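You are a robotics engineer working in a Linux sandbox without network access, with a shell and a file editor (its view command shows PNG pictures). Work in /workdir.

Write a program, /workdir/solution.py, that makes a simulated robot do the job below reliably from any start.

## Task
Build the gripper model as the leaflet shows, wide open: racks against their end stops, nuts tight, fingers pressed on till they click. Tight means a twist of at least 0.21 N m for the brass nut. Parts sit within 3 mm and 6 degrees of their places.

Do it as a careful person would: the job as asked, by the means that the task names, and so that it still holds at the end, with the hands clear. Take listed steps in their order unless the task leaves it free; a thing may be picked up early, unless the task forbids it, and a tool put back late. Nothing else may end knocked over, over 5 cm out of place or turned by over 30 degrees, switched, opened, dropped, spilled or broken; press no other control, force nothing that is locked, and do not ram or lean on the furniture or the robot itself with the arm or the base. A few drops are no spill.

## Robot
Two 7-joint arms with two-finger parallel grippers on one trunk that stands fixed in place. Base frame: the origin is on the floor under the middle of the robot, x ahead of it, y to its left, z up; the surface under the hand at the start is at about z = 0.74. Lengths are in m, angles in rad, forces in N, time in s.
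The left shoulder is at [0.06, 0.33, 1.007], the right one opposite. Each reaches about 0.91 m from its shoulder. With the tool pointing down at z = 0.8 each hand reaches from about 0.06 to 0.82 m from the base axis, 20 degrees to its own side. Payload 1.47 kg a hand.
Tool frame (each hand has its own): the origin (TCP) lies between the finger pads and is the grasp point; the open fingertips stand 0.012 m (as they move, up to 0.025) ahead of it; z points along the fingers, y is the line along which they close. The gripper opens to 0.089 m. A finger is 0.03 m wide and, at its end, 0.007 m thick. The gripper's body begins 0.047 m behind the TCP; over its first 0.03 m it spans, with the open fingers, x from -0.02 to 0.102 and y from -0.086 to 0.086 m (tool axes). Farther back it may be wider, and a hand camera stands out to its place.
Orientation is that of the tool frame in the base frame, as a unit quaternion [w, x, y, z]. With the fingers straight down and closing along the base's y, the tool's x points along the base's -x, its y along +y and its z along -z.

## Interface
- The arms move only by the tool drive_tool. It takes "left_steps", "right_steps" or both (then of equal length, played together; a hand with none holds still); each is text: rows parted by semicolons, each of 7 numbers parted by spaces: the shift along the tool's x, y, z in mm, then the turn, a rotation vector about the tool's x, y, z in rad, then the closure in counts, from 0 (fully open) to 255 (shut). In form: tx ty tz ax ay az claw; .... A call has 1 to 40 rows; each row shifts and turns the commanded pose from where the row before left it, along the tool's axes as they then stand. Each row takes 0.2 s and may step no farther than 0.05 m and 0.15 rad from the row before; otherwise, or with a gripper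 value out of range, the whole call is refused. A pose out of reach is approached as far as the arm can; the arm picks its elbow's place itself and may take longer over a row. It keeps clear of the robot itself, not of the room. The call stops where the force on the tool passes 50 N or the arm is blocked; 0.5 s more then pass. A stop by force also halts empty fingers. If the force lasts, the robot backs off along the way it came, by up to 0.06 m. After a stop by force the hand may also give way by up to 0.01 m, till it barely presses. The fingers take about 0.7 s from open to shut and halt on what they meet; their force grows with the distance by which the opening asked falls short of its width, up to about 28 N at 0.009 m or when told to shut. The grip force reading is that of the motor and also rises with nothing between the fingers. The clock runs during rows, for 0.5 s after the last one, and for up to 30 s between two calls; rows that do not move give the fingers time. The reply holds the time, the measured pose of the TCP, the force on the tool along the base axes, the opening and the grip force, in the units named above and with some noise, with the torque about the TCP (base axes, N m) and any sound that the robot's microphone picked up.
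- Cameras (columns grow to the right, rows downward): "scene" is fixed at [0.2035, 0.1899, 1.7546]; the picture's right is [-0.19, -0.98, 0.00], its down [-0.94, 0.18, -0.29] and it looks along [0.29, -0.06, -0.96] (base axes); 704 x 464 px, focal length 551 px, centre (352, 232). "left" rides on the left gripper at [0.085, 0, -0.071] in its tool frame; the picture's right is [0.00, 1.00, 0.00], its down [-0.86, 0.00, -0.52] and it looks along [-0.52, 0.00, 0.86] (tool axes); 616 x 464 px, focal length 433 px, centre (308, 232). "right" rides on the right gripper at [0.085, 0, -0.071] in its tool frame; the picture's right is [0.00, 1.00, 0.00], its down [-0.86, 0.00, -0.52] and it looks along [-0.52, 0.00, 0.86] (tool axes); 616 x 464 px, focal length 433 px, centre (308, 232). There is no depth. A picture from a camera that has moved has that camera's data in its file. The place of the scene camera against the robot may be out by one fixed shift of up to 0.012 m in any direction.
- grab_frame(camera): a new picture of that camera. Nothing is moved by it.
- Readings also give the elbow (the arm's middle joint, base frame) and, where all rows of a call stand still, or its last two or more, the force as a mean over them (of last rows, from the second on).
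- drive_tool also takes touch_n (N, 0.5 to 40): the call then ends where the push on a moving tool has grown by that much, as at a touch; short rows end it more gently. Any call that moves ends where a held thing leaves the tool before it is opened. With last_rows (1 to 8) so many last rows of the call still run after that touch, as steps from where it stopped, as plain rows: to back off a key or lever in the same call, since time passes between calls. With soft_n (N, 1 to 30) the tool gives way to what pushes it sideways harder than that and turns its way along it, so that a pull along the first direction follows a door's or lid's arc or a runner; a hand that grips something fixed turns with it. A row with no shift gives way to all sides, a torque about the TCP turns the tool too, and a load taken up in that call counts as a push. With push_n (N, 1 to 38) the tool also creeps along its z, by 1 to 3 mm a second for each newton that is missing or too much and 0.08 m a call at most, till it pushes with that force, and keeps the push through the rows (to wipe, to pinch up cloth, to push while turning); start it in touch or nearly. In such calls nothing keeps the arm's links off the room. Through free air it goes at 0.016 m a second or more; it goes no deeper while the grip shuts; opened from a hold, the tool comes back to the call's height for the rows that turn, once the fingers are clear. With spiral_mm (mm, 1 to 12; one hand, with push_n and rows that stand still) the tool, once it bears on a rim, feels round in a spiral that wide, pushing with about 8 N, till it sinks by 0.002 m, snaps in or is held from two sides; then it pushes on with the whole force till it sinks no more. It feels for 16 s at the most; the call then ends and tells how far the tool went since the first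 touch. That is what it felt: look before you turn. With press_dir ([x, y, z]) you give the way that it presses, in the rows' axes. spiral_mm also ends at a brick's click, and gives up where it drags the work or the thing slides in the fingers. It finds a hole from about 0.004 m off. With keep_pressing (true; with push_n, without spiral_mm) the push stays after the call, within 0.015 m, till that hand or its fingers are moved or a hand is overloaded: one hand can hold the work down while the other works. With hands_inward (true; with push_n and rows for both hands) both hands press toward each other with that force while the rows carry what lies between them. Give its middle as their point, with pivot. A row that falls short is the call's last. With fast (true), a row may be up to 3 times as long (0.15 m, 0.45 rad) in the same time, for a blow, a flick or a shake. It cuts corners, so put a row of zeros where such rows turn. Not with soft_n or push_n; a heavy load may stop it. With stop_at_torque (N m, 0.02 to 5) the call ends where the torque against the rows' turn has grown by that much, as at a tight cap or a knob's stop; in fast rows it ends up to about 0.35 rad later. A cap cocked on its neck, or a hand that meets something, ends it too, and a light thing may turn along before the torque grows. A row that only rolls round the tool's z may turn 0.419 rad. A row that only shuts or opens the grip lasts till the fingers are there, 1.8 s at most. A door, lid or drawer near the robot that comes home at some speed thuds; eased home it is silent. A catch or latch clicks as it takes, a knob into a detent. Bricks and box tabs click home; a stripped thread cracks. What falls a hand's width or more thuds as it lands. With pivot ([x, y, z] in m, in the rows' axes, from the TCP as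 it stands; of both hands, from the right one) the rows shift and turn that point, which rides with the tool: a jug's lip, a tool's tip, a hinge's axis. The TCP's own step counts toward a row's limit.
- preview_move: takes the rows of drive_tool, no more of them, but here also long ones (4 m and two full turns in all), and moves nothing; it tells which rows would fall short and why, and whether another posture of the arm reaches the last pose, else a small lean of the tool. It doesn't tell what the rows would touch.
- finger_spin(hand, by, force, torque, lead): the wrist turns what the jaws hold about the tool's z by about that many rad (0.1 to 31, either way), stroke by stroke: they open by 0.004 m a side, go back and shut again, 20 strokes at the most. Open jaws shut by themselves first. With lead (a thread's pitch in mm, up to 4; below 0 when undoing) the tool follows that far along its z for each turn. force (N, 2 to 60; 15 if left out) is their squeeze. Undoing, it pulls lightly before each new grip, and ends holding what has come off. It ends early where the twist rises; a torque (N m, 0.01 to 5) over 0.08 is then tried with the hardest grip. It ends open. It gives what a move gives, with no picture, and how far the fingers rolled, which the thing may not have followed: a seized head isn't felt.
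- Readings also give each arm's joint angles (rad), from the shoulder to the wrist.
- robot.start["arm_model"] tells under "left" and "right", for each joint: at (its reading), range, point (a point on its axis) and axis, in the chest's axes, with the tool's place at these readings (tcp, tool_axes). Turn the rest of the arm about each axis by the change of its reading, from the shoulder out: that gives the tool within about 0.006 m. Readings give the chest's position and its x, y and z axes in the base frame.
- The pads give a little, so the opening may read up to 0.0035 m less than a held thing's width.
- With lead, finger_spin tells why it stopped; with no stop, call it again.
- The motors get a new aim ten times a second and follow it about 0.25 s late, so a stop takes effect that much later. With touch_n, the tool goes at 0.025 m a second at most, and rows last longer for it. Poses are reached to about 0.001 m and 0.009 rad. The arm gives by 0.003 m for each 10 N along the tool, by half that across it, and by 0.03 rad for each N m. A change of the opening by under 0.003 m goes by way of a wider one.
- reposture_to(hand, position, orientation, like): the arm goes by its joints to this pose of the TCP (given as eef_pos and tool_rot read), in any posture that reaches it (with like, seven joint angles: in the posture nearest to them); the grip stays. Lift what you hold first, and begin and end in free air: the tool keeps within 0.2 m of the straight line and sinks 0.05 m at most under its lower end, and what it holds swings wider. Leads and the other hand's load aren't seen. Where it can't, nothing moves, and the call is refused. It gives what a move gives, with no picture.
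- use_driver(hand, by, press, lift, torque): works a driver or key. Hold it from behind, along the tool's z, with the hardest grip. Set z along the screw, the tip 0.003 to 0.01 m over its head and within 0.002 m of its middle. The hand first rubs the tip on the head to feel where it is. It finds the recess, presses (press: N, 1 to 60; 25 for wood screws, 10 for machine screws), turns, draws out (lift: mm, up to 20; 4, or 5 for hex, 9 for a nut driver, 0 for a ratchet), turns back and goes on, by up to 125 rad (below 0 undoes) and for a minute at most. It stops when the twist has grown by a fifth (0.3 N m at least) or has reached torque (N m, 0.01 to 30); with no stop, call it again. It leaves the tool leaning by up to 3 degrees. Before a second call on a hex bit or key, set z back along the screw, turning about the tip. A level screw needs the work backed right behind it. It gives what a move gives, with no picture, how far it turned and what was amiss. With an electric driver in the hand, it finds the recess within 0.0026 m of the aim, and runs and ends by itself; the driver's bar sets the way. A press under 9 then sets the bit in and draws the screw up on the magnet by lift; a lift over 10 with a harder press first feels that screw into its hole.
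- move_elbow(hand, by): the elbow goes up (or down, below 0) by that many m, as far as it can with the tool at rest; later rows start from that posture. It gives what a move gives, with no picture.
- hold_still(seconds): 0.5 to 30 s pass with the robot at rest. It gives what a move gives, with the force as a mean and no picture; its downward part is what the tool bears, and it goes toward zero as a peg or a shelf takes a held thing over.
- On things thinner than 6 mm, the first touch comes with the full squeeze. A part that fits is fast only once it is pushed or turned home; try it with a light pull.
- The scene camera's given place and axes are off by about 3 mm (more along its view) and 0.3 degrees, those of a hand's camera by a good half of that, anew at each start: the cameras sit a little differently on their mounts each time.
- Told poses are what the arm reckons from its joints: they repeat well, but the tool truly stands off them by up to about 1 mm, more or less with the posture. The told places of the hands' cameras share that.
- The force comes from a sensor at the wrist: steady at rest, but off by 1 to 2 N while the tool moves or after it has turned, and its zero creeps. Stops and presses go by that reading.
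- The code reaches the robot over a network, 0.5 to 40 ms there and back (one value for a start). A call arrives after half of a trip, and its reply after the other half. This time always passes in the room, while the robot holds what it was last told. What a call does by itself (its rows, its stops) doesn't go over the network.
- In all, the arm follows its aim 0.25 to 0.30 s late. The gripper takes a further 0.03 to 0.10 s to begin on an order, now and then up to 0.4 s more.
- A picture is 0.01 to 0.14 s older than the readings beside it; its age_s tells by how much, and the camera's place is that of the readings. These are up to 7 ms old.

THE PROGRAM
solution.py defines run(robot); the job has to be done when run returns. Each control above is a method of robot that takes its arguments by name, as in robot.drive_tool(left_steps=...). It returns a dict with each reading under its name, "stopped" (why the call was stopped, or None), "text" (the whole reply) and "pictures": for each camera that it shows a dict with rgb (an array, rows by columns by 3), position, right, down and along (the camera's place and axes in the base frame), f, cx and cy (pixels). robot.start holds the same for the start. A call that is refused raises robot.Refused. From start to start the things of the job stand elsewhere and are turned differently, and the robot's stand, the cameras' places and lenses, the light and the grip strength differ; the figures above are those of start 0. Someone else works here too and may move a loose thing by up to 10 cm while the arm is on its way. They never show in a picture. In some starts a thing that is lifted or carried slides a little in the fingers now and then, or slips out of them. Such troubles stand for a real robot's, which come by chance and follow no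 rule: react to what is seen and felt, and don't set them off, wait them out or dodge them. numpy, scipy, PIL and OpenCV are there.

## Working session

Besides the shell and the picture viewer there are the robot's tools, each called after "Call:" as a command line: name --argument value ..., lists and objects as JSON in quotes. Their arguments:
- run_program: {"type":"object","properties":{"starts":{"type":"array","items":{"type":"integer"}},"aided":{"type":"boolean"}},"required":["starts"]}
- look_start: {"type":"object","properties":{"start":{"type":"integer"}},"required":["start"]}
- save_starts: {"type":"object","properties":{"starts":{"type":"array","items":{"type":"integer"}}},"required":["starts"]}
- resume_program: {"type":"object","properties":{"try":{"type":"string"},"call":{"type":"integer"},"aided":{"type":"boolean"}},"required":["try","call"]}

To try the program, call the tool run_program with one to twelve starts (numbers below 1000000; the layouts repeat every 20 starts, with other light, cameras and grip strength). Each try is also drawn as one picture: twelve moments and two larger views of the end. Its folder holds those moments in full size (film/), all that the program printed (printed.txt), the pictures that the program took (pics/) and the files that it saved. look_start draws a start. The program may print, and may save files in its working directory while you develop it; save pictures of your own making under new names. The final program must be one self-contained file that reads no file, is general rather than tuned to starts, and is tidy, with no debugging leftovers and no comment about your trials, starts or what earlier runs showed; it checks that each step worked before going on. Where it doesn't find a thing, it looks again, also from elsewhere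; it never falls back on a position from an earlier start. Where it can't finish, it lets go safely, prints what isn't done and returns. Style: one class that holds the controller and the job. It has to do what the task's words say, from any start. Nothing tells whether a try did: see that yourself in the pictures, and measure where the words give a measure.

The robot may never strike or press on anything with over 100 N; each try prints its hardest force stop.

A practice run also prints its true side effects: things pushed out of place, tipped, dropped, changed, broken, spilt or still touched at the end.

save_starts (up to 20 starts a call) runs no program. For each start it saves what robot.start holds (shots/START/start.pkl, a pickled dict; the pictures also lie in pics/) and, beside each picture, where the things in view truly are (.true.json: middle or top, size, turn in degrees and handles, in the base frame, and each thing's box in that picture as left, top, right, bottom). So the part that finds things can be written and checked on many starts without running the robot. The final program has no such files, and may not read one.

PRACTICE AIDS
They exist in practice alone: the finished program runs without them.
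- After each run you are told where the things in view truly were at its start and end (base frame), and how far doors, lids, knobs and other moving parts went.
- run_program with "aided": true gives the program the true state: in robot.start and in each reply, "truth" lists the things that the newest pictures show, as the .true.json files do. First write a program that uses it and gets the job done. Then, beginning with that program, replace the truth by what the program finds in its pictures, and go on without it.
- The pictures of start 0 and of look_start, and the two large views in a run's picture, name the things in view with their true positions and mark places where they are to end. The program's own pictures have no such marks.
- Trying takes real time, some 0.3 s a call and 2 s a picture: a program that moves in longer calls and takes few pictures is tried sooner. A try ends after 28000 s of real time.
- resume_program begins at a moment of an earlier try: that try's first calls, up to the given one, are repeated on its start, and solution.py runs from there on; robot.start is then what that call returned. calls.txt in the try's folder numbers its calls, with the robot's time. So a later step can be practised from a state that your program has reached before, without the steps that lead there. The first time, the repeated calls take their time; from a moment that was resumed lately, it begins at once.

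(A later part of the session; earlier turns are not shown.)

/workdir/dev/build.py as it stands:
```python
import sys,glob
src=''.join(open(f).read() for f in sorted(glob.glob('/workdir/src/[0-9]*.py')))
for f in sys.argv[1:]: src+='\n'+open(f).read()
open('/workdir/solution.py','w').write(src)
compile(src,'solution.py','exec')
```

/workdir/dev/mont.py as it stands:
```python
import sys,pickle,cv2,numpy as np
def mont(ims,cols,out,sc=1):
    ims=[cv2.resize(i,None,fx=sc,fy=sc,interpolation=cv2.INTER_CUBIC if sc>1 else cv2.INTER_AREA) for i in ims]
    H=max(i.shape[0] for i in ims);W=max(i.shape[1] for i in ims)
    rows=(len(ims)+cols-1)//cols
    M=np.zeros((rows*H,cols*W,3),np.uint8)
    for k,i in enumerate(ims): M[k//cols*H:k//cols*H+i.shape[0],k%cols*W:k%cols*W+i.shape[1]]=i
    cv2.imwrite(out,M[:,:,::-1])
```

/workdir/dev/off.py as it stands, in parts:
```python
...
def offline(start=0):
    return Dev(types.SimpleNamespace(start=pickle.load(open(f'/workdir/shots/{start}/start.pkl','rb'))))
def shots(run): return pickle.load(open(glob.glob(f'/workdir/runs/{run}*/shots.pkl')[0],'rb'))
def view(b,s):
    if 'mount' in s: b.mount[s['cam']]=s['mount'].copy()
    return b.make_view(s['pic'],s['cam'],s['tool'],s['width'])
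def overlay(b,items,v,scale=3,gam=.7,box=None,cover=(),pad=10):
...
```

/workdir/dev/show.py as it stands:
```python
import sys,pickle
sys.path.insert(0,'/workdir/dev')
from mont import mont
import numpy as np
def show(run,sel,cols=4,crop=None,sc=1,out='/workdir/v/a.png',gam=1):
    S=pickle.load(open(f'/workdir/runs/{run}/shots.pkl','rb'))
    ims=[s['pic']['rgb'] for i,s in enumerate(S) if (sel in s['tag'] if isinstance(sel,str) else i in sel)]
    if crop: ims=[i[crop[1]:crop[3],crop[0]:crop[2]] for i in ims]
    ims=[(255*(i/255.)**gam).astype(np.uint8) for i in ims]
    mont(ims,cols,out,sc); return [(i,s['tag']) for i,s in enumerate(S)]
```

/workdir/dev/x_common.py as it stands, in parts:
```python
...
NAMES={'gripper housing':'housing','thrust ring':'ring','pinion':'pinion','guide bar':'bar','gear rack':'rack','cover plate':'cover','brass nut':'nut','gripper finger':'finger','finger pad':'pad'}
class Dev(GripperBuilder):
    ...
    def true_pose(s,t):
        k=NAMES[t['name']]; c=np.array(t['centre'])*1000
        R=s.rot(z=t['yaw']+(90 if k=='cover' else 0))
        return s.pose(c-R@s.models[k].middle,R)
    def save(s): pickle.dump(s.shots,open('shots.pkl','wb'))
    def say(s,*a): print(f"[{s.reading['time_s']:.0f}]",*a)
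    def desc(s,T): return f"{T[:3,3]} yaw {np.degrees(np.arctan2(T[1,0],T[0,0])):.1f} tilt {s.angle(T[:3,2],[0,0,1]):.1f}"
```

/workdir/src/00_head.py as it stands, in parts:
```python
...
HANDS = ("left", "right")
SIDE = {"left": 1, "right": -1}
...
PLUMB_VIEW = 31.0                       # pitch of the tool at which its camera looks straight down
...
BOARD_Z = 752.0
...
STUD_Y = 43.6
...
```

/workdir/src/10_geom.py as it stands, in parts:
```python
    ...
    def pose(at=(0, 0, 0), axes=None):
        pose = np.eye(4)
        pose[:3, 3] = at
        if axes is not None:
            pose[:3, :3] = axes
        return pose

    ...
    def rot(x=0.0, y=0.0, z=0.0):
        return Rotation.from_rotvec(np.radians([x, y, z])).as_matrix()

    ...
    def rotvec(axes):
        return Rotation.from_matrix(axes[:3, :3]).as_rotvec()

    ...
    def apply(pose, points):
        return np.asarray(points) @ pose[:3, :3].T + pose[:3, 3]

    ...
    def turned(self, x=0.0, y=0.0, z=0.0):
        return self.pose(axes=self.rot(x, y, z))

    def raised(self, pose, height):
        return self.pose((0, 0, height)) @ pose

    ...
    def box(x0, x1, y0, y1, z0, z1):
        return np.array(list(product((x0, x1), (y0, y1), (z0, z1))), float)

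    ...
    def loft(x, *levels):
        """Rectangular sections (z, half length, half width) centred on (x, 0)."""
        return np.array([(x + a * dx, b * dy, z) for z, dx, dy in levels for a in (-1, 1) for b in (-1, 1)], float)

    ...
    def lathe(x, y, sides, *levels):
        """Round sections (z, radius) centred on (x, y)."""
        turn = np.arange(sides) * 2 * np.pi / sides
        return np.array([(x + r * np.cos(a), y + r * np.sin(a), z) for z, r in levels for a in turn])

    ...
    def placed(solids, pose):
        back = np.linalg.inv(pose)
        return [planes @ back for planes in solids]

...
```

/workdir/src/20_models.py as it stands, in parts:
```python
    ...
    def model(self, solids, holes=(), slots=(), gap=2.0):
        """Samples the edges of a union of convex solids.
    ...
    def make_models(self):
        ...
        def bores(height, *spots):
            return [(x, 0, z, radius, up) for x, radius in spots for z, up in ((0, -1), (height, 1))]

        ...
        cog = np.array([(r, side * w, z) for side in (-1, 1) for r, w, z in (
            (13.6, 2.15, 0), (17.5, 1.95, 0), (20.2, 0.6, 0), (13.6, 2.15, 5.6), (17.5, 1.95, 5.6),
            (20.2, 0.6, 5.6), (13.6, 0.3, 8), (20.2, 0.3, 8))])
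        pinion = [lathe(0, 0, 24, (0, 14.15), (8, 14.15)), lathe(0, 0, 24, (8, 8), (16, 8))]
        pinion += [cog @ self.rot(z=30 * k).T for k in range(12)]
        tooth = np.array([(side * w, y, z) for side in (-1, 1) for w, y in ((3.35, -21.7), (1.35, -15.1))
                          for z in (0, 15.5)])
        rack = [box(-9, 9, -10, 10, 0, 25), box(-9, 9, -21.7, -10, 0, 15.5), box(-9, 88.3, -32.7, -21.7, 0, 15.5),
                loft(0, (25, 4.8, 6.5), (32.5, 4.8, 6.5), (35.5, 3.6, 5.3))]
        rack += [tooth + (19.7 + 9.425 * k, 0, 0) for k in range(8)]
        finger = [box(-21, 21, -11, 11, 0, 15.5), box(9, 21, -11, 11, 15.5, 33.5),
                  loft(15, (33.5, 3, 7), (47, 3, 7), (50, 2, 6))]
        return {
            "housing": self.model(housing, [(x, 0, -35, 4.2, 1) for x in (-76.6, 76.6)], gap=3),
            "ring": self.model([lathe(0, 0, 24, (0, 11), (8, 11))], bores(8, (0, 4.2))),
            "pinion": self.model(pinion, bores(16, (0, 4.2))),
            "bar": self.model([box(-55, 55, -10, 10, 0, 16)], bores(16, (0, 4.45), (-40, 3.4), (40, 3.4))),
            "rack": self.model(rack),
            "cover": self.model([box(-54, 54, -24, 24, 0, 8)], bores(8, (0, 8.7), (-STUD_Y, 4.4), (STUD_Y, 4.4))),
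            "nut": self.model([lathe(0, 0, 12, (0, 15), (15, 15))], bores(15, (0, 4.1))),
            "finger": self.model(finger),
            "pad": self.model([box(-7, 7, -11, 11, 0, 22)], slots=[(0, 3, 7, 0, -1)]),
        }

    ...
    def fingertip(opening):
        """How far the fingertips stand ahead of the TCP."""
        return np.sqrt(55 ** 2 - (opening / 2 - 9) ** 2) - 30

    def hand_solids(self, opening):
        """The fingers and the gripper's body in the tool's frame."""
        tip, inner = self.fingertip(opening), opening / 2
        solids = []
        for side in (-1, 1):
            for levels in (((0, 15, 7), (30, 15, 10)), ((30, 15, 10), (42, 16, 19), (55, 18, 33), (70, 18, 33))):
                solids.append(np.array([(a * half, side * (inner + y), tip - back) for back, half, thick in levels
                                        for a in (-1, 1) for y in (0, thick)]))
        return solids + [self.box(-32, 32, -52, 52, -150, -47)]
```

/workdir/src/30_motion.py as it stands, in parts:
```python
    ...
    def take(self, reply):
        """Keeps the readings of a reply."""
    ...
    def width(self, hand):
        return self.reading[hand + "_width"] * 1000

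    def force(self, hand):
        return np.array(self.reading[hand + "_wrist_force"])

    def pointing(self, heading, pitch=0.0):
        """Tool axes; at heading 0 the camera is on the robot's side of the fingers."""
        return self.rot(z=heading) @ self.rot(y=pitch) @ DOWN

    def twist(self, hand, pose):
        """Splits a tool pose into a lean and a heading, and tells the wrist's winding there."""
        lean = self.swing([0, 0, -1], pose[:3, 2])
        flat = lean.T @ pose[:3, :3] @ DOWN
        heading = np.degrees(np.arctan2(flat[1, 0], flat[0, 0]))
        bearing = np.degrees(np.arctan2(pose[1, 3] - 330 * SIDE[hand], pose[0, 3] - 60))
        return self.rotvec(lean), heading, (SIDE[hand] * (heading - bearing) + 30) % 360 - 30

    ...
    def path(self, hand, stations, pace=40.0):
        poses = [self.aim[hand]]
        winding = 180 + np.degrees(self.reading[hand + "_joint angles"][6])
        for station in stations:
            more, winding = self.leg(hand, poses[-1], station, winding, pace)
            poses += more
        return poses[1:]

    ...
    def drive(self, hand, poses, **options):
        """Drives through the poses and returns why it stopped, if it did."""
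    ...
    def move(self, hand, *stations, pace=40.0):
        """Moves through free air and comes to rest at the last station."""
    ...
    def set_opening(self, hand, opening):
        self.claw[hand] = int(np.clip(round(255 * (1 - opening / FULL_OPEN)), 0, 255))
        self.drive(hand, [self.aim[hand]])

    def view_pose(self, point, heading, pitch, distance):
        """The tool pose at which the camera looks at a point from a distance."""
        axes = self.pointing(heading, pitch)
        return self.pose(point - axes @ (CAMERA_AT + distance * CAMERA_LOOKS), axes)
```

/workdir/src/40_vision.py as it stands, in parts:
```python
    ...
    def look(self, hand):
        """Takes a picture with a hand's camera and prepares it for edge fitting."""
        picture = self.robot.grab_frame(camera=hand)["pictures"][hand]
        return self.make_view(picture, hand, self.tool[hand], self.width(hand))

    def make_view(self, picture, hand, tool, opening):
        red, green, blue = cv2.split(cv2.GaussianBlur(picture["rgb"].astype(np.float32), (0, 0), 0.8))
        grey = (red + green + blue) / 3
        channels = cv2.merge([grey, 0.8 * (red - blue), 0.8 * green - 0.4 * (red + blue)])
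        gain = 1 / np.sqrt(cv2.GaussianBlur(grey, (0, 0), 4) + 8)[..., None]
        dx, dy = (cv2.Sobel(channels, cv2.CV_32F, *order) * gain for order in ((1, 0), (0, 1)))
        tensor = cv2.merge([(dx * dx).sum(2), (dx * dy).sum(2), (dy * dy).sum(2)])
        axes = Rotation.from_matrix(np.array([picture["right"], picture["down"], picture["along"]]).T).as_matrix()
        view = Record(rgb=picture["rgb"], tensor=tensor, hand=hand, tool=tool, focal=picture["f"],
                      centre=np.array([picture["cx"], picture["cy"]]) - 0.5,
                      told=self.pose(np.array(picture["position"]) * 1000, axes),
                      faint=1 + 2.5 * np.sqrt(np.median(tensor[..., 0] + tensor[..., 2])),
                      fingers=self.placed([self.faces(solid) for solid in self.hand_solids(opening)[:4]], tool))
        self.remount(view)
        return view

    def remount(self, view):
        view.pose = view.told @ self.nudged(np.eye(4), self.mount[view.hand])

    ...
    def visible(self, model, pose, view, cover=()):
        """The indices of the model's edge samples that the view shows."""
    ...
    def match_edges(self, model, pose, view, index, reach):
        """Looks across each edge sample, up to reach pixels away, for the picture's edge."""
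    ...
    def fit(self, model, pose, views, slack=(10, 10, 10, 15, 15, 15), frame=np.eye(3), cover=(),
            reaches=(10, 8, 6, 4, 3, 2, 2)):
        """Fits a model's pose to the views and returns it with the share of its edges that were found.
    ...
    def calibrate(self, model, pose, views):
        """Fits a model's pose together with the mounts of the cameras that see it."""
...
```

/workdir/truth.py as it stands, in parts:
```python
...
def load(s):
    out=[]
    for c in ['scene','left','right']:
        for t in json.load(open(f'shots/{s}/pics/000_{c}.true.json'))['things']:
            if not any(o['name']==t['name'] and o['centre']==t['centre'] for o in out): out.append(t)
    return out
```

View /workdir/v/a.png

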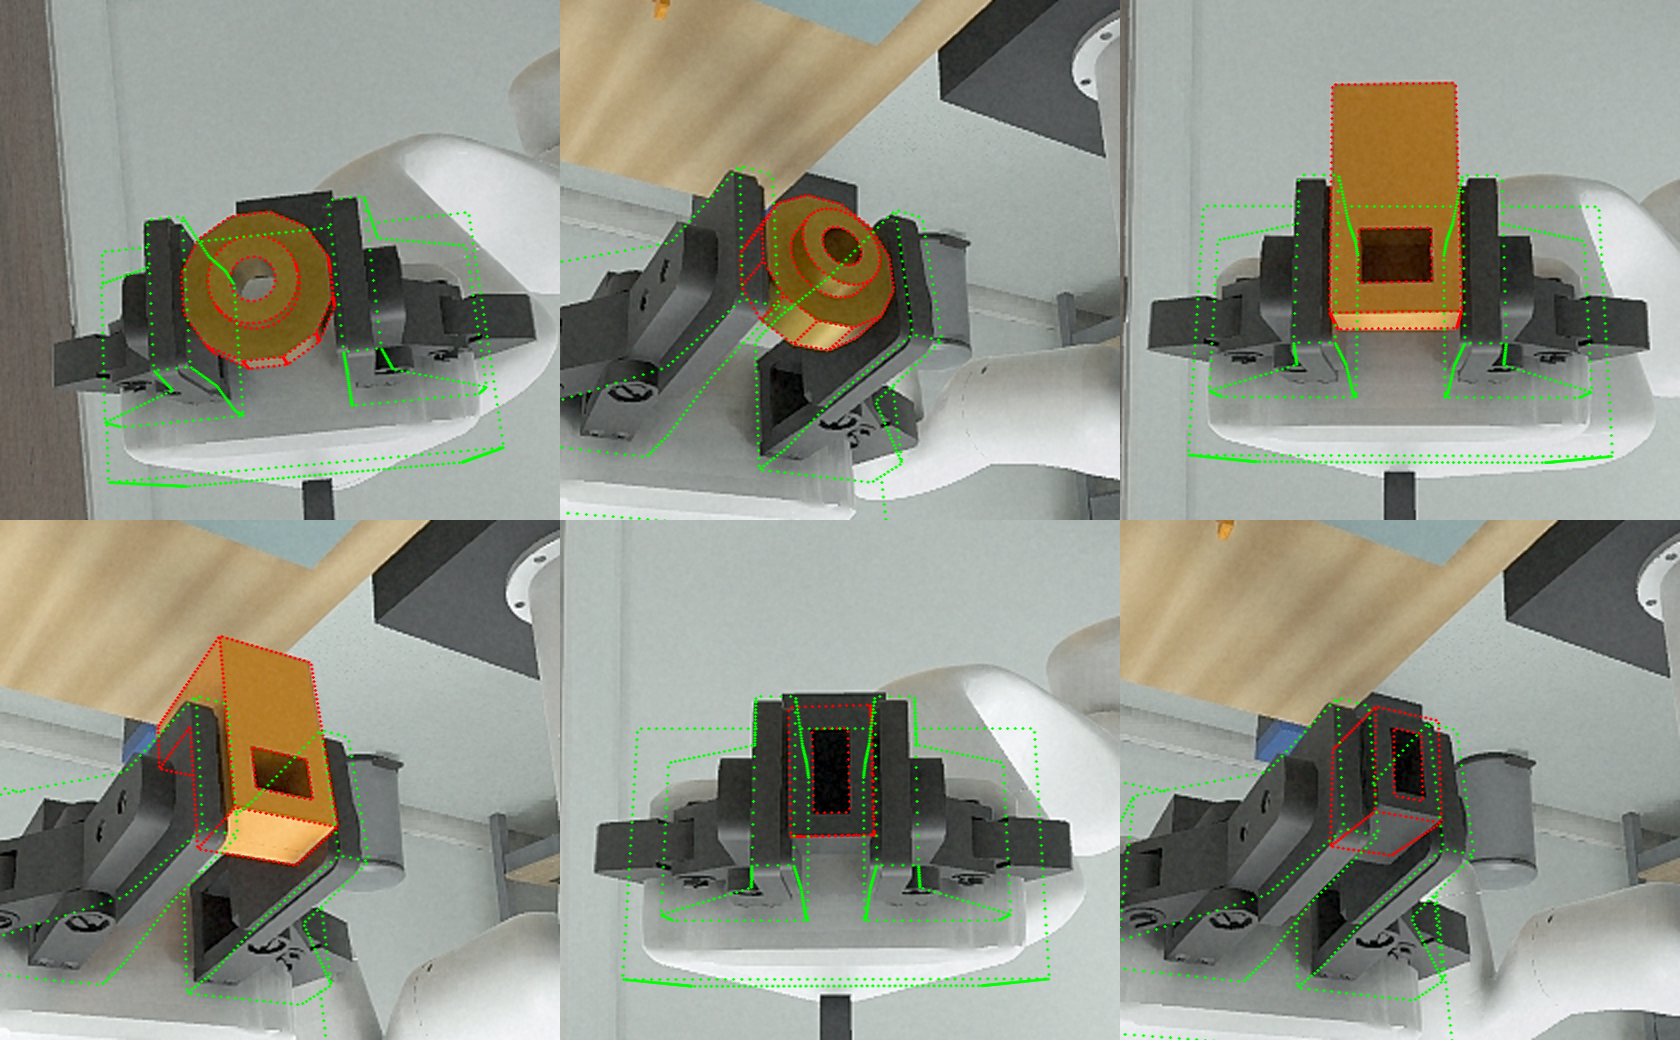

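```bash
cd /workdir; python3 - <<'EOF'
p='/workdir/src/20_models.py'; s=open(p).read()
s=s.replace('loft(0, (25, 4.8, 6.5), (32.5, 4.8, 6.5), (35.5, 3.6, 5.3))','loft(0, (25, 4.6, 6.1), (32.5, 4.6, 6.1), (35.5, 3.5, 5))')
s=s.replace('finger = [box(-21, 21, -11, 11, 0, 15.5), box(9, 21, -11, 11, 15.5, 33.5),','finger = [box(-21, 21, -11, 11, 0, 15.8), box(9, 21, -11, 11, 15.8, 33.5),')
s=s.replace('''self.model([lathe(0, 0, 12, (0, 15), (15, 15))], bores(15, (0, 4.1))),''','''self.model([lathe(0, 0, 12, (5, 15), (15, 15)), lathe(0, 0, 24, (0, 8.5), (5, 8.5))],
                              bores(15, (0, 4.2))),''')
s=s.replace('self.model(finger),','self.model(finger, slots=[(-11, 4.75, 6.25, 0, -1)]),')
i=s.index('    def hand_solids')
s=s[:i]+'''    def hand_solids(self, opening):
        """The two fingers (three solids each), the gripper's body, its camera and the wrist, in the tool's frame."""
        tip, inner = self.fingertip(opening), opening / 2
        shapes = (((0, 12, 7), (3, 15, 7), (40, 15, 7)), ((13, 11, 15), (42, 11, 15)),
                  ((40, 15, 15), (54, 15, 34), (75, 15, 45)))
        fingers = [np.array([(a * half, side * (inner + y), tip - back) for back, half, thick in levels
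                             for a in (-1, 1) for y in (0, thick)]) for side in (-1, 1) for levels in shapes]
        return fingers + [self.loft(0, (-47, 22, 75), (-75, 38, 86), (-85, 52, 60), (-215, 52, 52)),
                          self.box(30, 102, -16, 16, -100, -60), self.lathe(0, 0, 8, (-215, 120), (-310, 120))]

'''
open(p,'w').write(s)
p='/workdir/src/40_vision.py'; s=open(p).read()
s=s.replace('self.hand_solids(opening)[:4]','self.hand_solids(opening)[:6]')
open(p,'w').write(s)
EOF
cat > dev/x_asm.py <<'EOF'
def run(robot):
    b=Dev(robot)
    try: go(b)
    finally: b.save()
def yaw_of(T): return np.degrees(np.arctan2(T[1,0],T[0,0]))
def go(b):
    park={h:b.pose((330,SIDE[h]*450,1060),b.pointing(SIDE[h]*150)) for h in HANDS}
    for h in HANDS: b.move(h,park[h])
    V=[]; b.things={}
    for h in HANDS:
        b.move(h,b.view_pose(np.array([420,100+SIDE[h]*170,BOARD_Z]),180,PLUMB_VIEW,460)); b.look(h,'survey')
        H=[b.true_pose(t) for t in b.things.values() if 'housing' in t['name']][0]
        for hd,p,d in((180,31,280),(95,10,200),(0,0,170),(-15,-20,230),(265,10,200)):
            try: b.move(h,b.view_pose(H[:3,3]+[0,0,10],SIDE[h]*hd,p,d)); V.append(b.look(h,'housing'))
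            except RuntimeError as e: print(hd,e)
        b.move(h,park[h])
    loose=[(NAMES[t['name']],b.true_pose(t)) for t in b.things.values() if t['name'] in NAMES]
    H0=H; H=b.calibrate(b.models['housing'],H,V)
    b.say('housing',b.desc(H),'true',b.desc(H0),b.mount)
    P=b.pose; Z=lambda a:b.rot(z=a)
    steps=[('ring',P(),23,(0,0,1.5),22),('pinion',P((0,0,8),Z(-4.5)),23,(0,0,9),16)]
    for k,seat,entry,at,wd in(('bar',P((0,STUD_Y,0)),33,(0,0,5),20),('rack',P((-53.6,0,0)),16,(0,0,17),18),('cover',P((0,0,16),Z(90)),33,(0,0,1.5),48),('nut',P((0,STUD_Y,24)),33,(0,0,4),29),
        ('finger',P((-43.1,0,25)),35.5,(-6,0,3),22),('pad',P((-28.1,0,58.5)),75,(0,0,6),14)):
        steps+=[(k,b.turned(z=a)@seat,entry,at,wd) for a in ((0,) if k=='cover' else (0,180))]
    built=[]; last=None
    for k,seat,entry,at,wd in steps:
        i=[j for j,l in enumerate(loose) if l[0]==k][0]; T=loose.pop(i)[1]
        h='left' if T[1,3]>50 else 'right'
        if last and last!=h: b.move(last,park[last])
        last=h
        m=b.models[k]; c=b.apply(T,m.middle); V=[]
        for hd,p in((170,15),(80,5)):
            b.move(h,b.view_pose(c,SIDE[h]*hd,p,200)); V.append(b.look(h,k))
        Pp,sc=b.fit(m,T,V,slack=(5,5,2,.3,.3,10)); b.say('==',k,h,b.desc(Pp),round(sc,2),'true',b.desc(T))
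        g={'ring':0,'nut':15,'pad':90,'rack':90}.get(k,0)
        opts=[P(np.array(at)+[0,0,b.fingertip(wd)],b.pointing(g+a)) for a in ((0,180) if k not in('nut','pinion','ring') else range(0,360,30))]
        cost=lambda X:abs(b.twist(h,X)[2]-130)
        sym={'ring':range(0,360,30),'nut':range(0,360,30),'pinion':range(0,360,30),'bar':(0,180),'cover':(0,180),'pad':(0,180)}.get(k,(0,))
        cand=[(G,seat@b.turned(z=a)) for G in opts for a in sym]
        if k in('ring','pinion'): cand=[(G,s) for G,s in cand if min(abs((s@G)[0,0]),abs((s@G)[0,1]))<.2]
        G,seat=min(cand,key=lambda x:max(cost(Pp@x[0]),cost(H@x[1]@x[0]))+.1*cost(H@x[1]@x[0]))
        b.move(h,b.raised(Pp@G,90)); b.set_opening(h,wd+14)
        b.move(h,Pp@G,pace=15)
        b.set_opening(h,0); b.say('w',b.width(h),b.force(h))
        up=lambda X:P((X[0,3],X[1,3],940),X[:3,:3])
        hover=H@b.raised(seat,entry-seat[2,3]+6)@G
        b.move(h,up(Pp@G),up(hover),hover); v=b.look(h,k+' hover')
        held=b.tool[h]@np.linalg.inv(G)
        cover=[x for kk,s in built for x in b.placed(b.models[kk].planes,H@s)]
        H2,s2=b.fit(b.models['housing'],H,[v],slack=(5,5,.1,.05,.05,3),cover=cover+b.placed(m.planes,held),reaches=(8,6,4,3,2,2))
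        h2,s3=b.fit(m,held,[v],slack=(3,1,.5,.2,1,.5),frame=b.tool[h],reaches=(8,6,4,3,2,2))
        tl=b.tool[h][:3,:3]
        b.say('hover: housing moved (tool axes)',(H2-H)[:3,3]@tl,round(yaw_of(H2)-yaw_of(H),2),round(s2,2),'held',(h2-held)[:3,3]@tl,np.degrees(b.rotvec(h2@np.linalg.inv(held)))@tl,round(s3,2))
        b.shots[-1].update(H=H2,held=h2,kind=k)
        G=np.linalg.inv(h2)@b.tool[h]; goal=H2@seat@G
        goal=P(goal[:3,3],H2[:3,:3]@b.pointing(b.twist(h,np.linalg.inv(H2)@goal)[1])) 
        goal[:3,3]+=(H2@seat)[:3,3]-(goal@np.linalg.inv(G))[:3,3]
        b.move(h,b.raised(goal,entry-seat[2,3]+3),pace=5)
        def rep(tag): b.say(tag,'off',b.tool[h][:3,3]-goal[:3,3],'F',b.force(h),'T',b.reading[h+'_torque'],[l for l in b.reading['text'].split('\n') if 'sound' in l.lower() or 'click' in l],b.reading['stopped'] and b.reading['stopped'][:70])
        b.drive(h,b.path(h,[b.raised(goal,-2)],3),touch_n=4); rep('down')
        if k=='nut':
            print(b.reading['text'])
            for n in range(3):
                z=b.tool[h][2,3]
                r=b.take(robot.finger_spin(hand=h,by=20,lead=1.25,torque=0.3)); b.aim[h]=b.tool[h]; print(r['text'][:700]); rep('spin')
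                if r['stopped']: break
        else:
            if k in('finger','pad'):
                b.drive(h,b.path(h,[b.raised(goal,-6)],1),touch_n=25); rep('press'); print({a:c for a,c in b.reading.items() if not a.startswith(('left','right','chest','text','truth'))})
                b.drive(h,[b.tool[h]]*2); rep('relax')
            elif b.tool[h][2,3]-goal[2,3]>1.5:
                b.drive(h,[b.aim[h]]*3,push_n=10,spiral_mm=3); rep('spiral'); print(b.reading['text'][:600])
                b.drive(h,b.path(h,[b.raised(goal,-2)],3),touch_n=4); rep('down')
        b.set_opening(h,wd+7); b.move(h,b.raised(b.aim[h],25),pace=10); v=b.look(h,k+' after')
        X,s4=b.fit(m,H2@seat,[v],slack=(2,2,2,1,1,3),cover=cover+b.placed(b.models['housing'].planes,H2)); b.say('after',b.desc(np.linalg.inv(H2)@X),round(s4,2))
        b.move(h,up(b.aim[h])); b.set_opening(h,89)
        built.append((k,seat))
    b.move(h,park[h])
EOF
python3 dev/build.py dev/x_common.py dev/x_asm.py
```

```text
(no output)
```

Call:
run_program --starts '[11]' --aided true

```text
start 11: the program crashed; ended at 164 s after 95 calls; force stops 0; side effects: gripper board is still touched; picture: runs/011_start11/film.png
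truly, at the start (base frame, m): gripper housing middle [0.375, 0.1, 0.791], turned -90.0 degrees; thrust ring middle [0.41, 0.23, 0.756], turned 37.0 degrees; pinion middle [0.277, -0.094, 0.76], turned 157.0 degrees; cover plate middle [0.525, 0.06, 0.756], turned 163.0 degrees; guide bar middle [0.548, 0.261, 0.76], turned -112.0 degrees; gear rack middle [0.438, 0.31, 0.77], turned -88.0 degrees; finger pad middle [0.364, 0.223, 0.763], turned -153.0 degrees; guide bar middle [0.505, -0.24, 0.748], turned 5.0 degrees; gear rack middle [0.436, -0.123, 0.77], turned 132.0 degrees; finger pad middle [0.365, -0.009, 0.763], turned -97.0 degrees; brass nut middle [0.295, 0.327, 0.759], turned 69.0 degrees; gripper finger middle [0.399, 0.401, 0.777], turned 4.0 degrees; brass nut middle [0.279, -0.217, 0.759], turned -159.0 degrees; gripper finger middle [0.332, -0.147, 0.777], turned -174.0 degrees; gripper kit board middle [0.4, 0.1, 0.746], turned -90.0 degrees; yellow plug middle [0.477, 0.477, 0.746], turned -11.0 degrees
truly, at the end (base frame, m): gripper housing middle [0.375, 0.1, 0.791], turned -90.0 degrees; thrust ring middle [0.375, 0.1, 0.802], turned -1.0 degrees; pinion middle [0.375, 0.1, 0.814], turned 149.0 degrees; cover plate middle [0.525, 0.06, 0.756], turned 163.0 degrees; guide bar middle [0.418, 0.1, 0.806], turned -90.0 degrees; gear rack middle [0.438, 0.31, 0.77], turned -88.0 degrees; finger pad middle [0.364, 0.223, 0.763], turned -153.0 degrees; guide bar middle [0.505, -0.24, 0.748], turned 5.0 degrees; gear rack middle [0.436, -0.123, 0.77], turned 132.0 degrees; finger pad middle [0.365, -0.009, 0.763], turned -97.0 degrees; brass nut middle [0.295, 0.327, 0.759], turned 69.0 degrees; gripper finger middle [0.399, 0.401, 0.777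], turned 4.0 degrees; brass nut middle [0.279, -0.217, 0.759], turned -159.0 degrees; gripper finger middle [0.332, -0.147, 0.777], turned -174.0 degrees; green t-shirt middle [0.59, -0.443, 0.765], its own corners (two of the hem, then the upper outer ends) [[0.628, -0.458, 0.742], [0.587, -0.408, 0.779], [0.568, -0.336, 0.758], [0.642, -0.548, 0.741]], the middle of its top edge [0.471, -0.39, 0.745], 23% lying open; yellow plug middle [0.477, 0.477, 0.746], turned -11.0 degrees
076, 0.3231, 1.2719]
right_eef_pos: [0.3756, 0.101, 0.8404]
right_tool_rot: [-0.002, 0.738, 0.675, 0.003]
right_wrist_force: [-0.2, -0.4, 1.5]
right_mean force: [-0.61, -0.32, 5.76]
right_torque: [0.01, -0.03, 0.0]
right_width: 0.0151
right_grasp_force: 27.8
right_
[112] down off [0.16 2.09 2.74] F [-0.1 -0.3  0.6] T [-0.01, 0.01, -0.01] [] stopped in row 2 (right hand): the force on the tool changed by as muc
[114] after [-3.17  0.66 12.9 ] yaw -120.5 tilt 0.4 0.57
[126] == bar left [547.81 260.24 751.26] yaw -112.3 tilt 0.2 0.75 true [548. 261. 752.] yaw -112.0 tilt 0.0
[132] w 20.0 [-0.3  0.5  0.1]
[135] hover: housing moved (tool axes) [0.85 0.38 0.22] -0.13 0.59 held [ 1.35  0.42 -1.34] [0.1  0.31 0.06] 0.82
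[137] down off [ 1.38  0.37 32.58] F [0.2 0.2 0. ] T [-0.05, 0.01, 0.0] [] stopped in row 3 (left hand): the force on the tool changed by as much
[142] spiral off [-0.62 -0.43  4.58] F [0.1 0.2 0.9] T [0.02, 0.01, -0.01] [] stopped in row 3 (left hand): it sank and bears again, or is held from
time_s: 142.1
left_eef_pos: [0.418, 0.1, 0.8303]
left_tool_rot: [-0.003, -0.707, 0.708, 0.002]
left_wrist_force: [0.1, 0.2, 0.9]
left_mean force: [-0.66, 0.6, 4.88]
left_torque: [0.02, 0.01, -0.01]
left_width: 0.02
left_grasp_force: 28.1
left_joint angles: [0.106, 0.086, 0.463, 2.384, -0.052, 0.686, -0.965]
left_elbow: [0.1291, 0.299, 1.2949]
right_eef_pos: [0.3301, -0.4489, 1.0616]
right_tool_rot: [0.001, 0.966, 0.26, 0.0]
right_wrist_force: [0.0, 0.0, 0.0]
right_mean force: [-0.11, 0.0, -0.08]
right_torque: [0.0, 0.01, 0.0]
right_width: 0.0887
right_grasp_force: 0.1
right_joint angles: [-1.7
[143] down off [-0.62 -0.43  4.58] F [0.2 0.1 1.2] T [0.02, 0.03, -0.01] [] stopped in row 2 (left hand): the force on the tool changed by as much
[145] after [-0.08 42.9   0.99] yaw 0.2 tilt 0.2 0.89
[157] == bar right [ 504.92 -240.14  740.54] yaw 4.7 tilt 0.2 0.87 true [ 505. -240.  740.] yaw 5.0 tilt 0.0
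Traceback (most recent call last):
  File "solution.py", line 465, in run
    try: go(b)
         ~~^^^
  File "solution.py", line 505, in go
    b.move(h,Pp@G,pace=15)
    ~~~~~~^^^^^^^^^^^^^^^^
  File "solution.py", line 319, in move
    raise RuntimeError(f"the {hand} hand fell short of its goal")
RuntimeError: the right hand fell short of its goal
```

```bash
cd /workdir; grep -v -E '^(left|right|chest|time_s)' runs/011_start11/printed.txt | head -40; cat runs/011_start11/calls.txt | tail -5 | cut -c1-300; python3 -c "
import sys; sys.path.insert(0,'dev')
from show import *
print(show('011_start11','r',3,None,.8,gam=.8))
S=pickle.load(open('runs/011_start11/shots.pkl','rb'))
show('011_start11',[i for i,s in enumerate(S) if 'hover' in s['tag'] or 'after' in s['tag']],3,None,.9,gam=.8)"
```

```text
265 the right hand fell short of its goal
[63] housing [375.12  99.93 797.07] yaw -89.9 tilt 0.2 true [375.  100.  796.5] yaw -90.0 tilt 0.0 {'left': array([ 3.27,  1.78, -2.25,  0.  , -0.01, -0.  ]), 'right': array([-0.09, -1.03,  0.82, -0.  ,  0.  ,  0.  ])}
[69] == ring left [409.83 229.14 751.29] yaw 37.4 tilt 0.2 0.72 true [410. 230. 752.] yaw 37.0 tilt 0.0
[75] w 22.0 [ 0.5 -1.4  1.7]
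[78] hover: housing moved (tool axes) [0.49 0.85 0.25] -0.14 0.49 held [-0.37  0.9  -0.94] [ 0.08 -0.63  0.  ] 0.78
[82] down off [ 0.24 -0.36  1.35] F [-0.3  0.1  0.5] T [0.01, -0.02, 0.01] [] stopped in row 10 (left hand): the force on the tool changed by as muc
[84] after [1.01 0.67 2.23] yaw 88.9 tilt 0.5 0.69
[96] == pinion right [277.22 -93.25 752.8 ] yaw 156.6 tilt 0.1 0.46 true [277. -94. 752.] yaw 157.0 tilt 0.0
[102] w 15.100000000000001 [-0.1  0.1  0.4]
[105] hover: housing moved (tool axes) [ 0.38 -0.56 -0.27] 0.11 0.55 held [ 1.58 -0.6  -1.67] [ 0.1   0.8  -0.65] 0.48
[107] down off [ 1.16 -0.01 16.74] F [-0.2 -0.4  0.4] T [0.05, -0.01, 0.01] [] stopped in row 3 (right hand): the force on the tool changed by as muc
[111] spiral off [0.66 2.29 2.74] F [-0.2 -0.4  1.5] T [0.01, -0.03, 0.0] [] stopped in row 3 (right hand): it sank and bears again, or is held fro
[112] down off [0.16 2.09 2.74] F [-0.1 -0.3  0.6] T [-0.01, 0.01, -0.01] [] stopped in row 2 (right hand): the force on the tool changed by as muc
[114] after [-3.17  0.66 12.9 ] yaw -120.5 tilt 0.4 0.57
[126] == bar left [547.81 260.24 751.26] yaw -112.3 tilt 0.2 0.75 true [548. 261. 752.] yaw -112.0 tilt 0.0
[132] w 20.0 [-0.3  0.5  0.1]
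[135] hover: housing moved (tool axes) [0.85 0.38 0.22] -0.13 0.59 held [ 1.35  0.42 -1.34] [0.1  0.31 0.06] 0.82
[137] down off [ 1.38  0.37 32.58] F [0.2 0.2 0. ] T [-0.05, 0.01, 0.0] [] stopped in row 3 (left hand): the force on the tool changed by as much
[142] spiral off [-0.62 -0.43  4.58] F [0.1 0.2 0.9] T [0.02, 0.01, -0.01] [] stopped in row 3 (left hand): it sank and bears again, or is held from
[143] down off [-0.62 -0.43  4.58] F [0.2 0.1 1.2] T [0.02, 0.03, -0.01] [] stopped in row 2 (left hand): the force on the tool changed by as much
[145] after [-0.08 42.9   0.99] yaw 0.2 tilt 0.2 0.89
[157] == bar right [ 504.92 -240.14  740.54] yaw 4.7 tilt 0.2 0.87 true [ 505. -240.  740.] yaw 5.0 tilt 0.0
Traceback (most recent call last):
  File "solution.py", line 465, in run
    try: go(b)
         ~~^^^
  File "solution.py", line 505, in go
    b.move(h,Pp@G,pace=15)
    ~~~~~~^^^^^^^^^^^^^^^^
  File "solution.py", line 319, in move
    raise RuntimeError(f"the {hand} hand fell short of its goal")
RuntimeError: the right hand fell short of its goal
91 156.7 s grab_frame
92 160.3 s drive_tool
93 161.4 s drive_tool
94 163.4 s drive_tool
95 164.3 s drive_tool
[(0, 'survey'), (1, 'housing'), (2, 'housing'), (3, 'housing'), (4, 'housing'), (5, 'housing'), (6, 'survey'), (7, 'housing'), (8, 'housing'), (9, 'housing'), (10, 'housing'), (11, 'ring'), (12, 'ring'), (13, 'ring hover'), (14, 'ring after'), (15, 'pinion'), (16, 'pinion'), (17, 'pinion hover'), (18, 'pinion after'), (19, 'bar'), (20, 'bar'), (21, 'bar hover'), (22, 'bar after'), (23, 'bar'), (24, 'bar')]
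```

View /workdir/v/a.png

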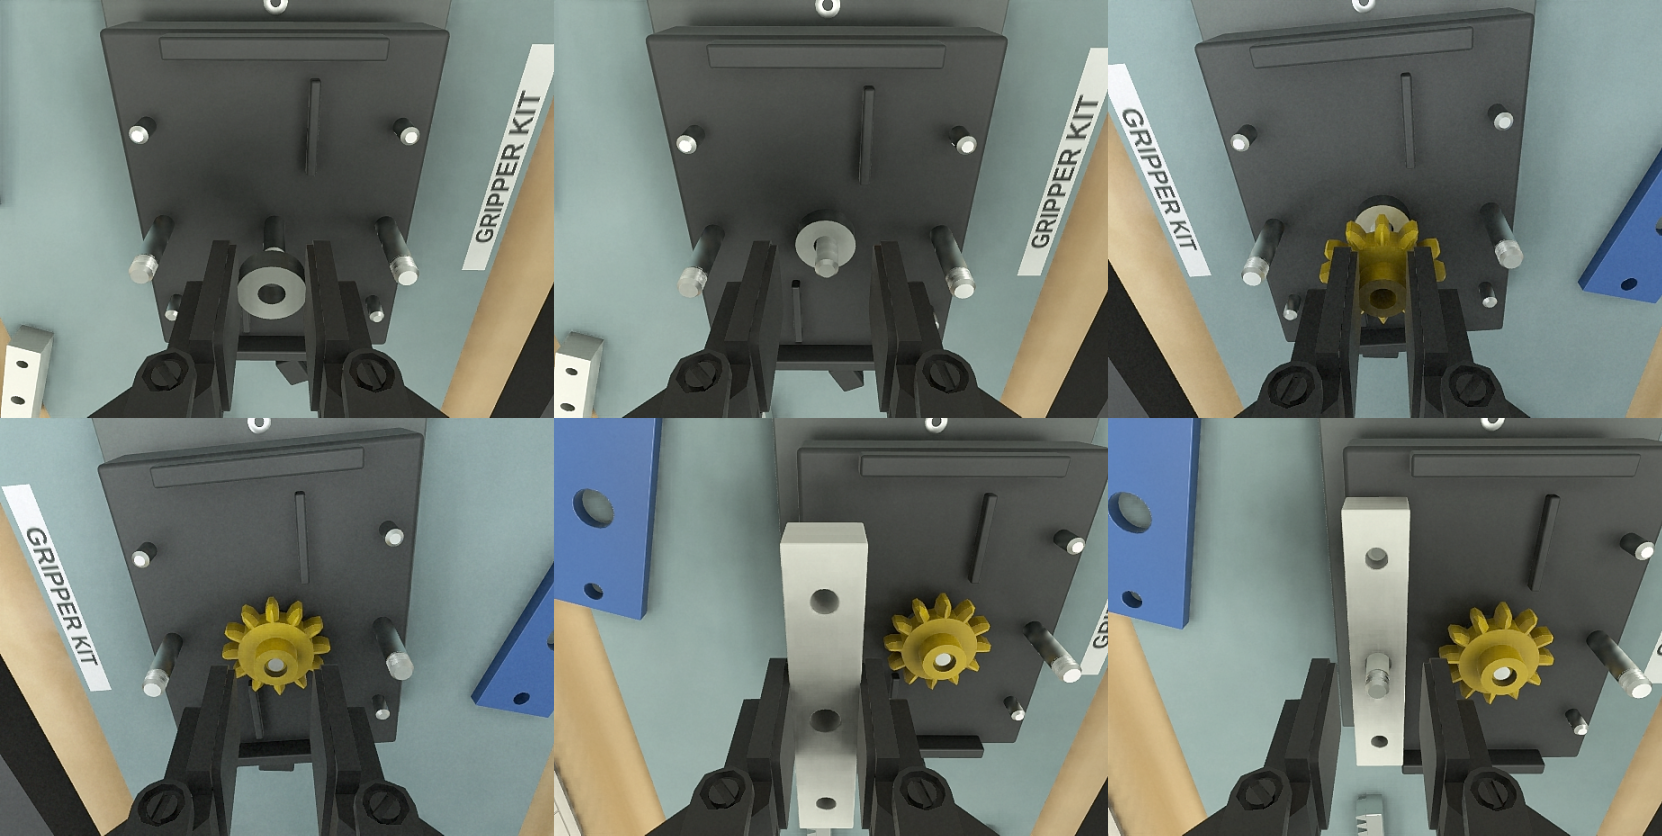

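```bash
cd /workdir; cat > dev/m6.py <<'EOF'
from off import *
b=offline(); S=shots('011'); box,loft,lathe=b.box,b.loft,b.lathe
def make(d):
    def pin(x,y,r,h): return lathe(x,y,16,(0,r),(h-d['ch'],r),(h,r-d['cr']))
    half=[box(d['s0'],d['s1'],-d['sy'],d['sy'],0,d['sh']),box(d['r0'],d['r1'],d['ry0'],d['ry1'],0,d['rh']),pin(0,d['Y'],4,d['th']),pin(d['X'],d['Y'],3,d['dh']),pin(-d['X'],d['Y'],3,d['dh'])]
    s=[box(-85,85,-66,66,-46,-46+d['ph']),box(-d['hx'],d['hx'],-d['hy'],d['hy'],-d['bh'],d['top']),pin(0,0,4,d['ah'])]+half+[x*(-1,-1,1) for x in half]
    return b.model(s,[(x*d['sc'],0,d['sz'],4.2,1) for x in(-1,1)],gap=2.5)
d=dict(ch=2,cr=1.1,s0=63.1,s1=69.1,sy=32.7,sh=8.7,r0=23.3,r1=56,ry0=-14.2,ry1=-11.5,rh=4,Y=43.6,th=32,X=40,dh=11,ph=8,hx=69.6,hy=53.65,bh=26.5,top=-.7,ah=22,sc=76.6,sz=-36.5)
I=[1,2,3,4,5,7,8,9,10,13,14,17,18]
V=[view(b,S[i]) for i in I]; T=b.pose((375,100,798),b.rot(z=-90))
b.mount={h:np.zeros(6) for h in HANDS}
for v in V: b.remount(v)
def score(m,T,idx):
    ms=[b.match_edges(m,T,v,b.visible(m,T,v),2) for v in V]; return sum(x.hit for x in ms)
for r in range(3):
    T=b.calibrate(make(d),T,V); print(b.desc(T),b.mount)
    for k in d:
        xs=np.arange(-3,4)*(0.4 if r<2 else 0.2); ys=np.array([score(make({**d,k:d[k]+x}),T,0) for x in xs]); w=np.exp((ys-ys.max())/(0.1*(ys.max()-ys.min())+3)); d[k]=float(round(d[k]+(w*xs).sum()/w.sum(),2))
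    print(d)
mont([overlay(b,[(make(d),T)],V[i],2,gam=.55) for i in (1,10)],2,'/workdir/v/a.png')
EOF
cd dev; time python3 m6.py
cat > x_mot.py <<'EOF'
def run(robot):
    b=Dev(robot); h='left'; rng=np.random.default_rng(0)
    b.move('right',b.pose((330,-450,1060),b.pointing(-150)))
    def err(g): return np.r_[b.tool[h][:3,3]-g[:3,3],np.degrees(b.rotvec(b.tool[h]@np.linalg.inv(g)))]
    for i in range(7):
        g=b.pose((rng.uniform(330,520),rng.uniform(-40,150),900),b.pointing(rng.uniform(-30,230)))
        b.drive(h,b.path(h,[b.raised(g,50),g])); e1=err(g)
        b.drive(h,[g]*3); print('far ',e1,err(g))
        g=b.pose((*rng.uniform(-1,1,2),-3))@g
        b.drive(h,[g,g]); print(' near',err(g))
        g=b.raised(g,-12)
        b.drive(h,b.path(h,[g],3),touch_n=4); print(' slow',err(g))
EOF
cd ..; python3 dev/build.py dev/x_common.py dev/x_mot.py
```

```text
[375.    99.93 798.62] yaw -90.1 tilt 0.1 {'left': array([ 1.93,  2.35, -2.99,  0.  , -0.  ,  0.  ]), 'right': array([ 0.43, -0.58,  0.56, -0.  ,  0.  ,  0.  ])}
{'ch': 1.49, 'cr': 1.26, 's0': 63.1, 's1': 69.14, 'sy': 32.88, 'sh': 8.86, 'r0': 22.91, 'r1': 56.3, 'ry0': -14.37, 'ry1': -11.65, 'rh': 3.79, 'Y': 43.6, 'th': 31.29, 'X': 40.48, 'dh': 10.48, 'ph': 9.15, 'hx': 70.41, 'hy': 53.59, 'bh': 27.51, 'top': -0.9, 'ah': 21.73, 'sc': 77.2, 'sz': -36.13}
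[375.05  99.85 798.65] yaw -89.9 tilt 0.1 {'left': array([ 1.82,  2.9 , -2.93,  0.  , -0.  , -0.  ]), 'right': array([ 0.68, -0.44,  0.57, -0.  ,  0.  ,  0.  ])}
{'ch': 1.32, 'cr': 0.98, 's0': 63.01, 's1': 69.18, 'sy': 32.88, 'sh': 8.71, 'r0': 23.07, 'r1': 56.2, 'ry0': -14.38, 'ry1': -11.74, 'rh': 3.91, 'Y': 43.61, 'th': 31.31, 'X': 40.3, 'dh': 10.46, 'ph': 9.37, 'hx': 70.21, 'hy': 53.59, 'bh': 27.96, 'top': -0.8, 'ah': 21.68, 'sc': 76.78, 'sz': -35.78}
[375.09  99.76 798.76] yaw -89.9 tilt 0.1 {'left': array([ 1.65,  3.28, -2.93,  0.01, -0.  , -0.  ]), 'right': array([0.73, 0.55, 0.81, 0.  , 0.  , 0.  ])}
{'ch': 1.01, 'cr': 0.94, 's0': 62.83, 's1': 69.23, 'sy': 32.91, 'sh': 8.96, 'r0': 23.37, 'r1': 56.14, 'ry0': -14.33, 'ry1': -11.83, 'rh': 3.98, 'Y': 43.52, 'th': 31.52, 'X': 40.12, 'dh': 10.51, 'ph': 9.42, 'hx': 70.19, 'hy': 53.63, 'bh': 27.47, 'top': -0.86, 'ah': 21.8, 'sc': 77.01, 'sz': -36.02}
real	1m11.279s
user	1m9.418s
sys	0m0.286s
```

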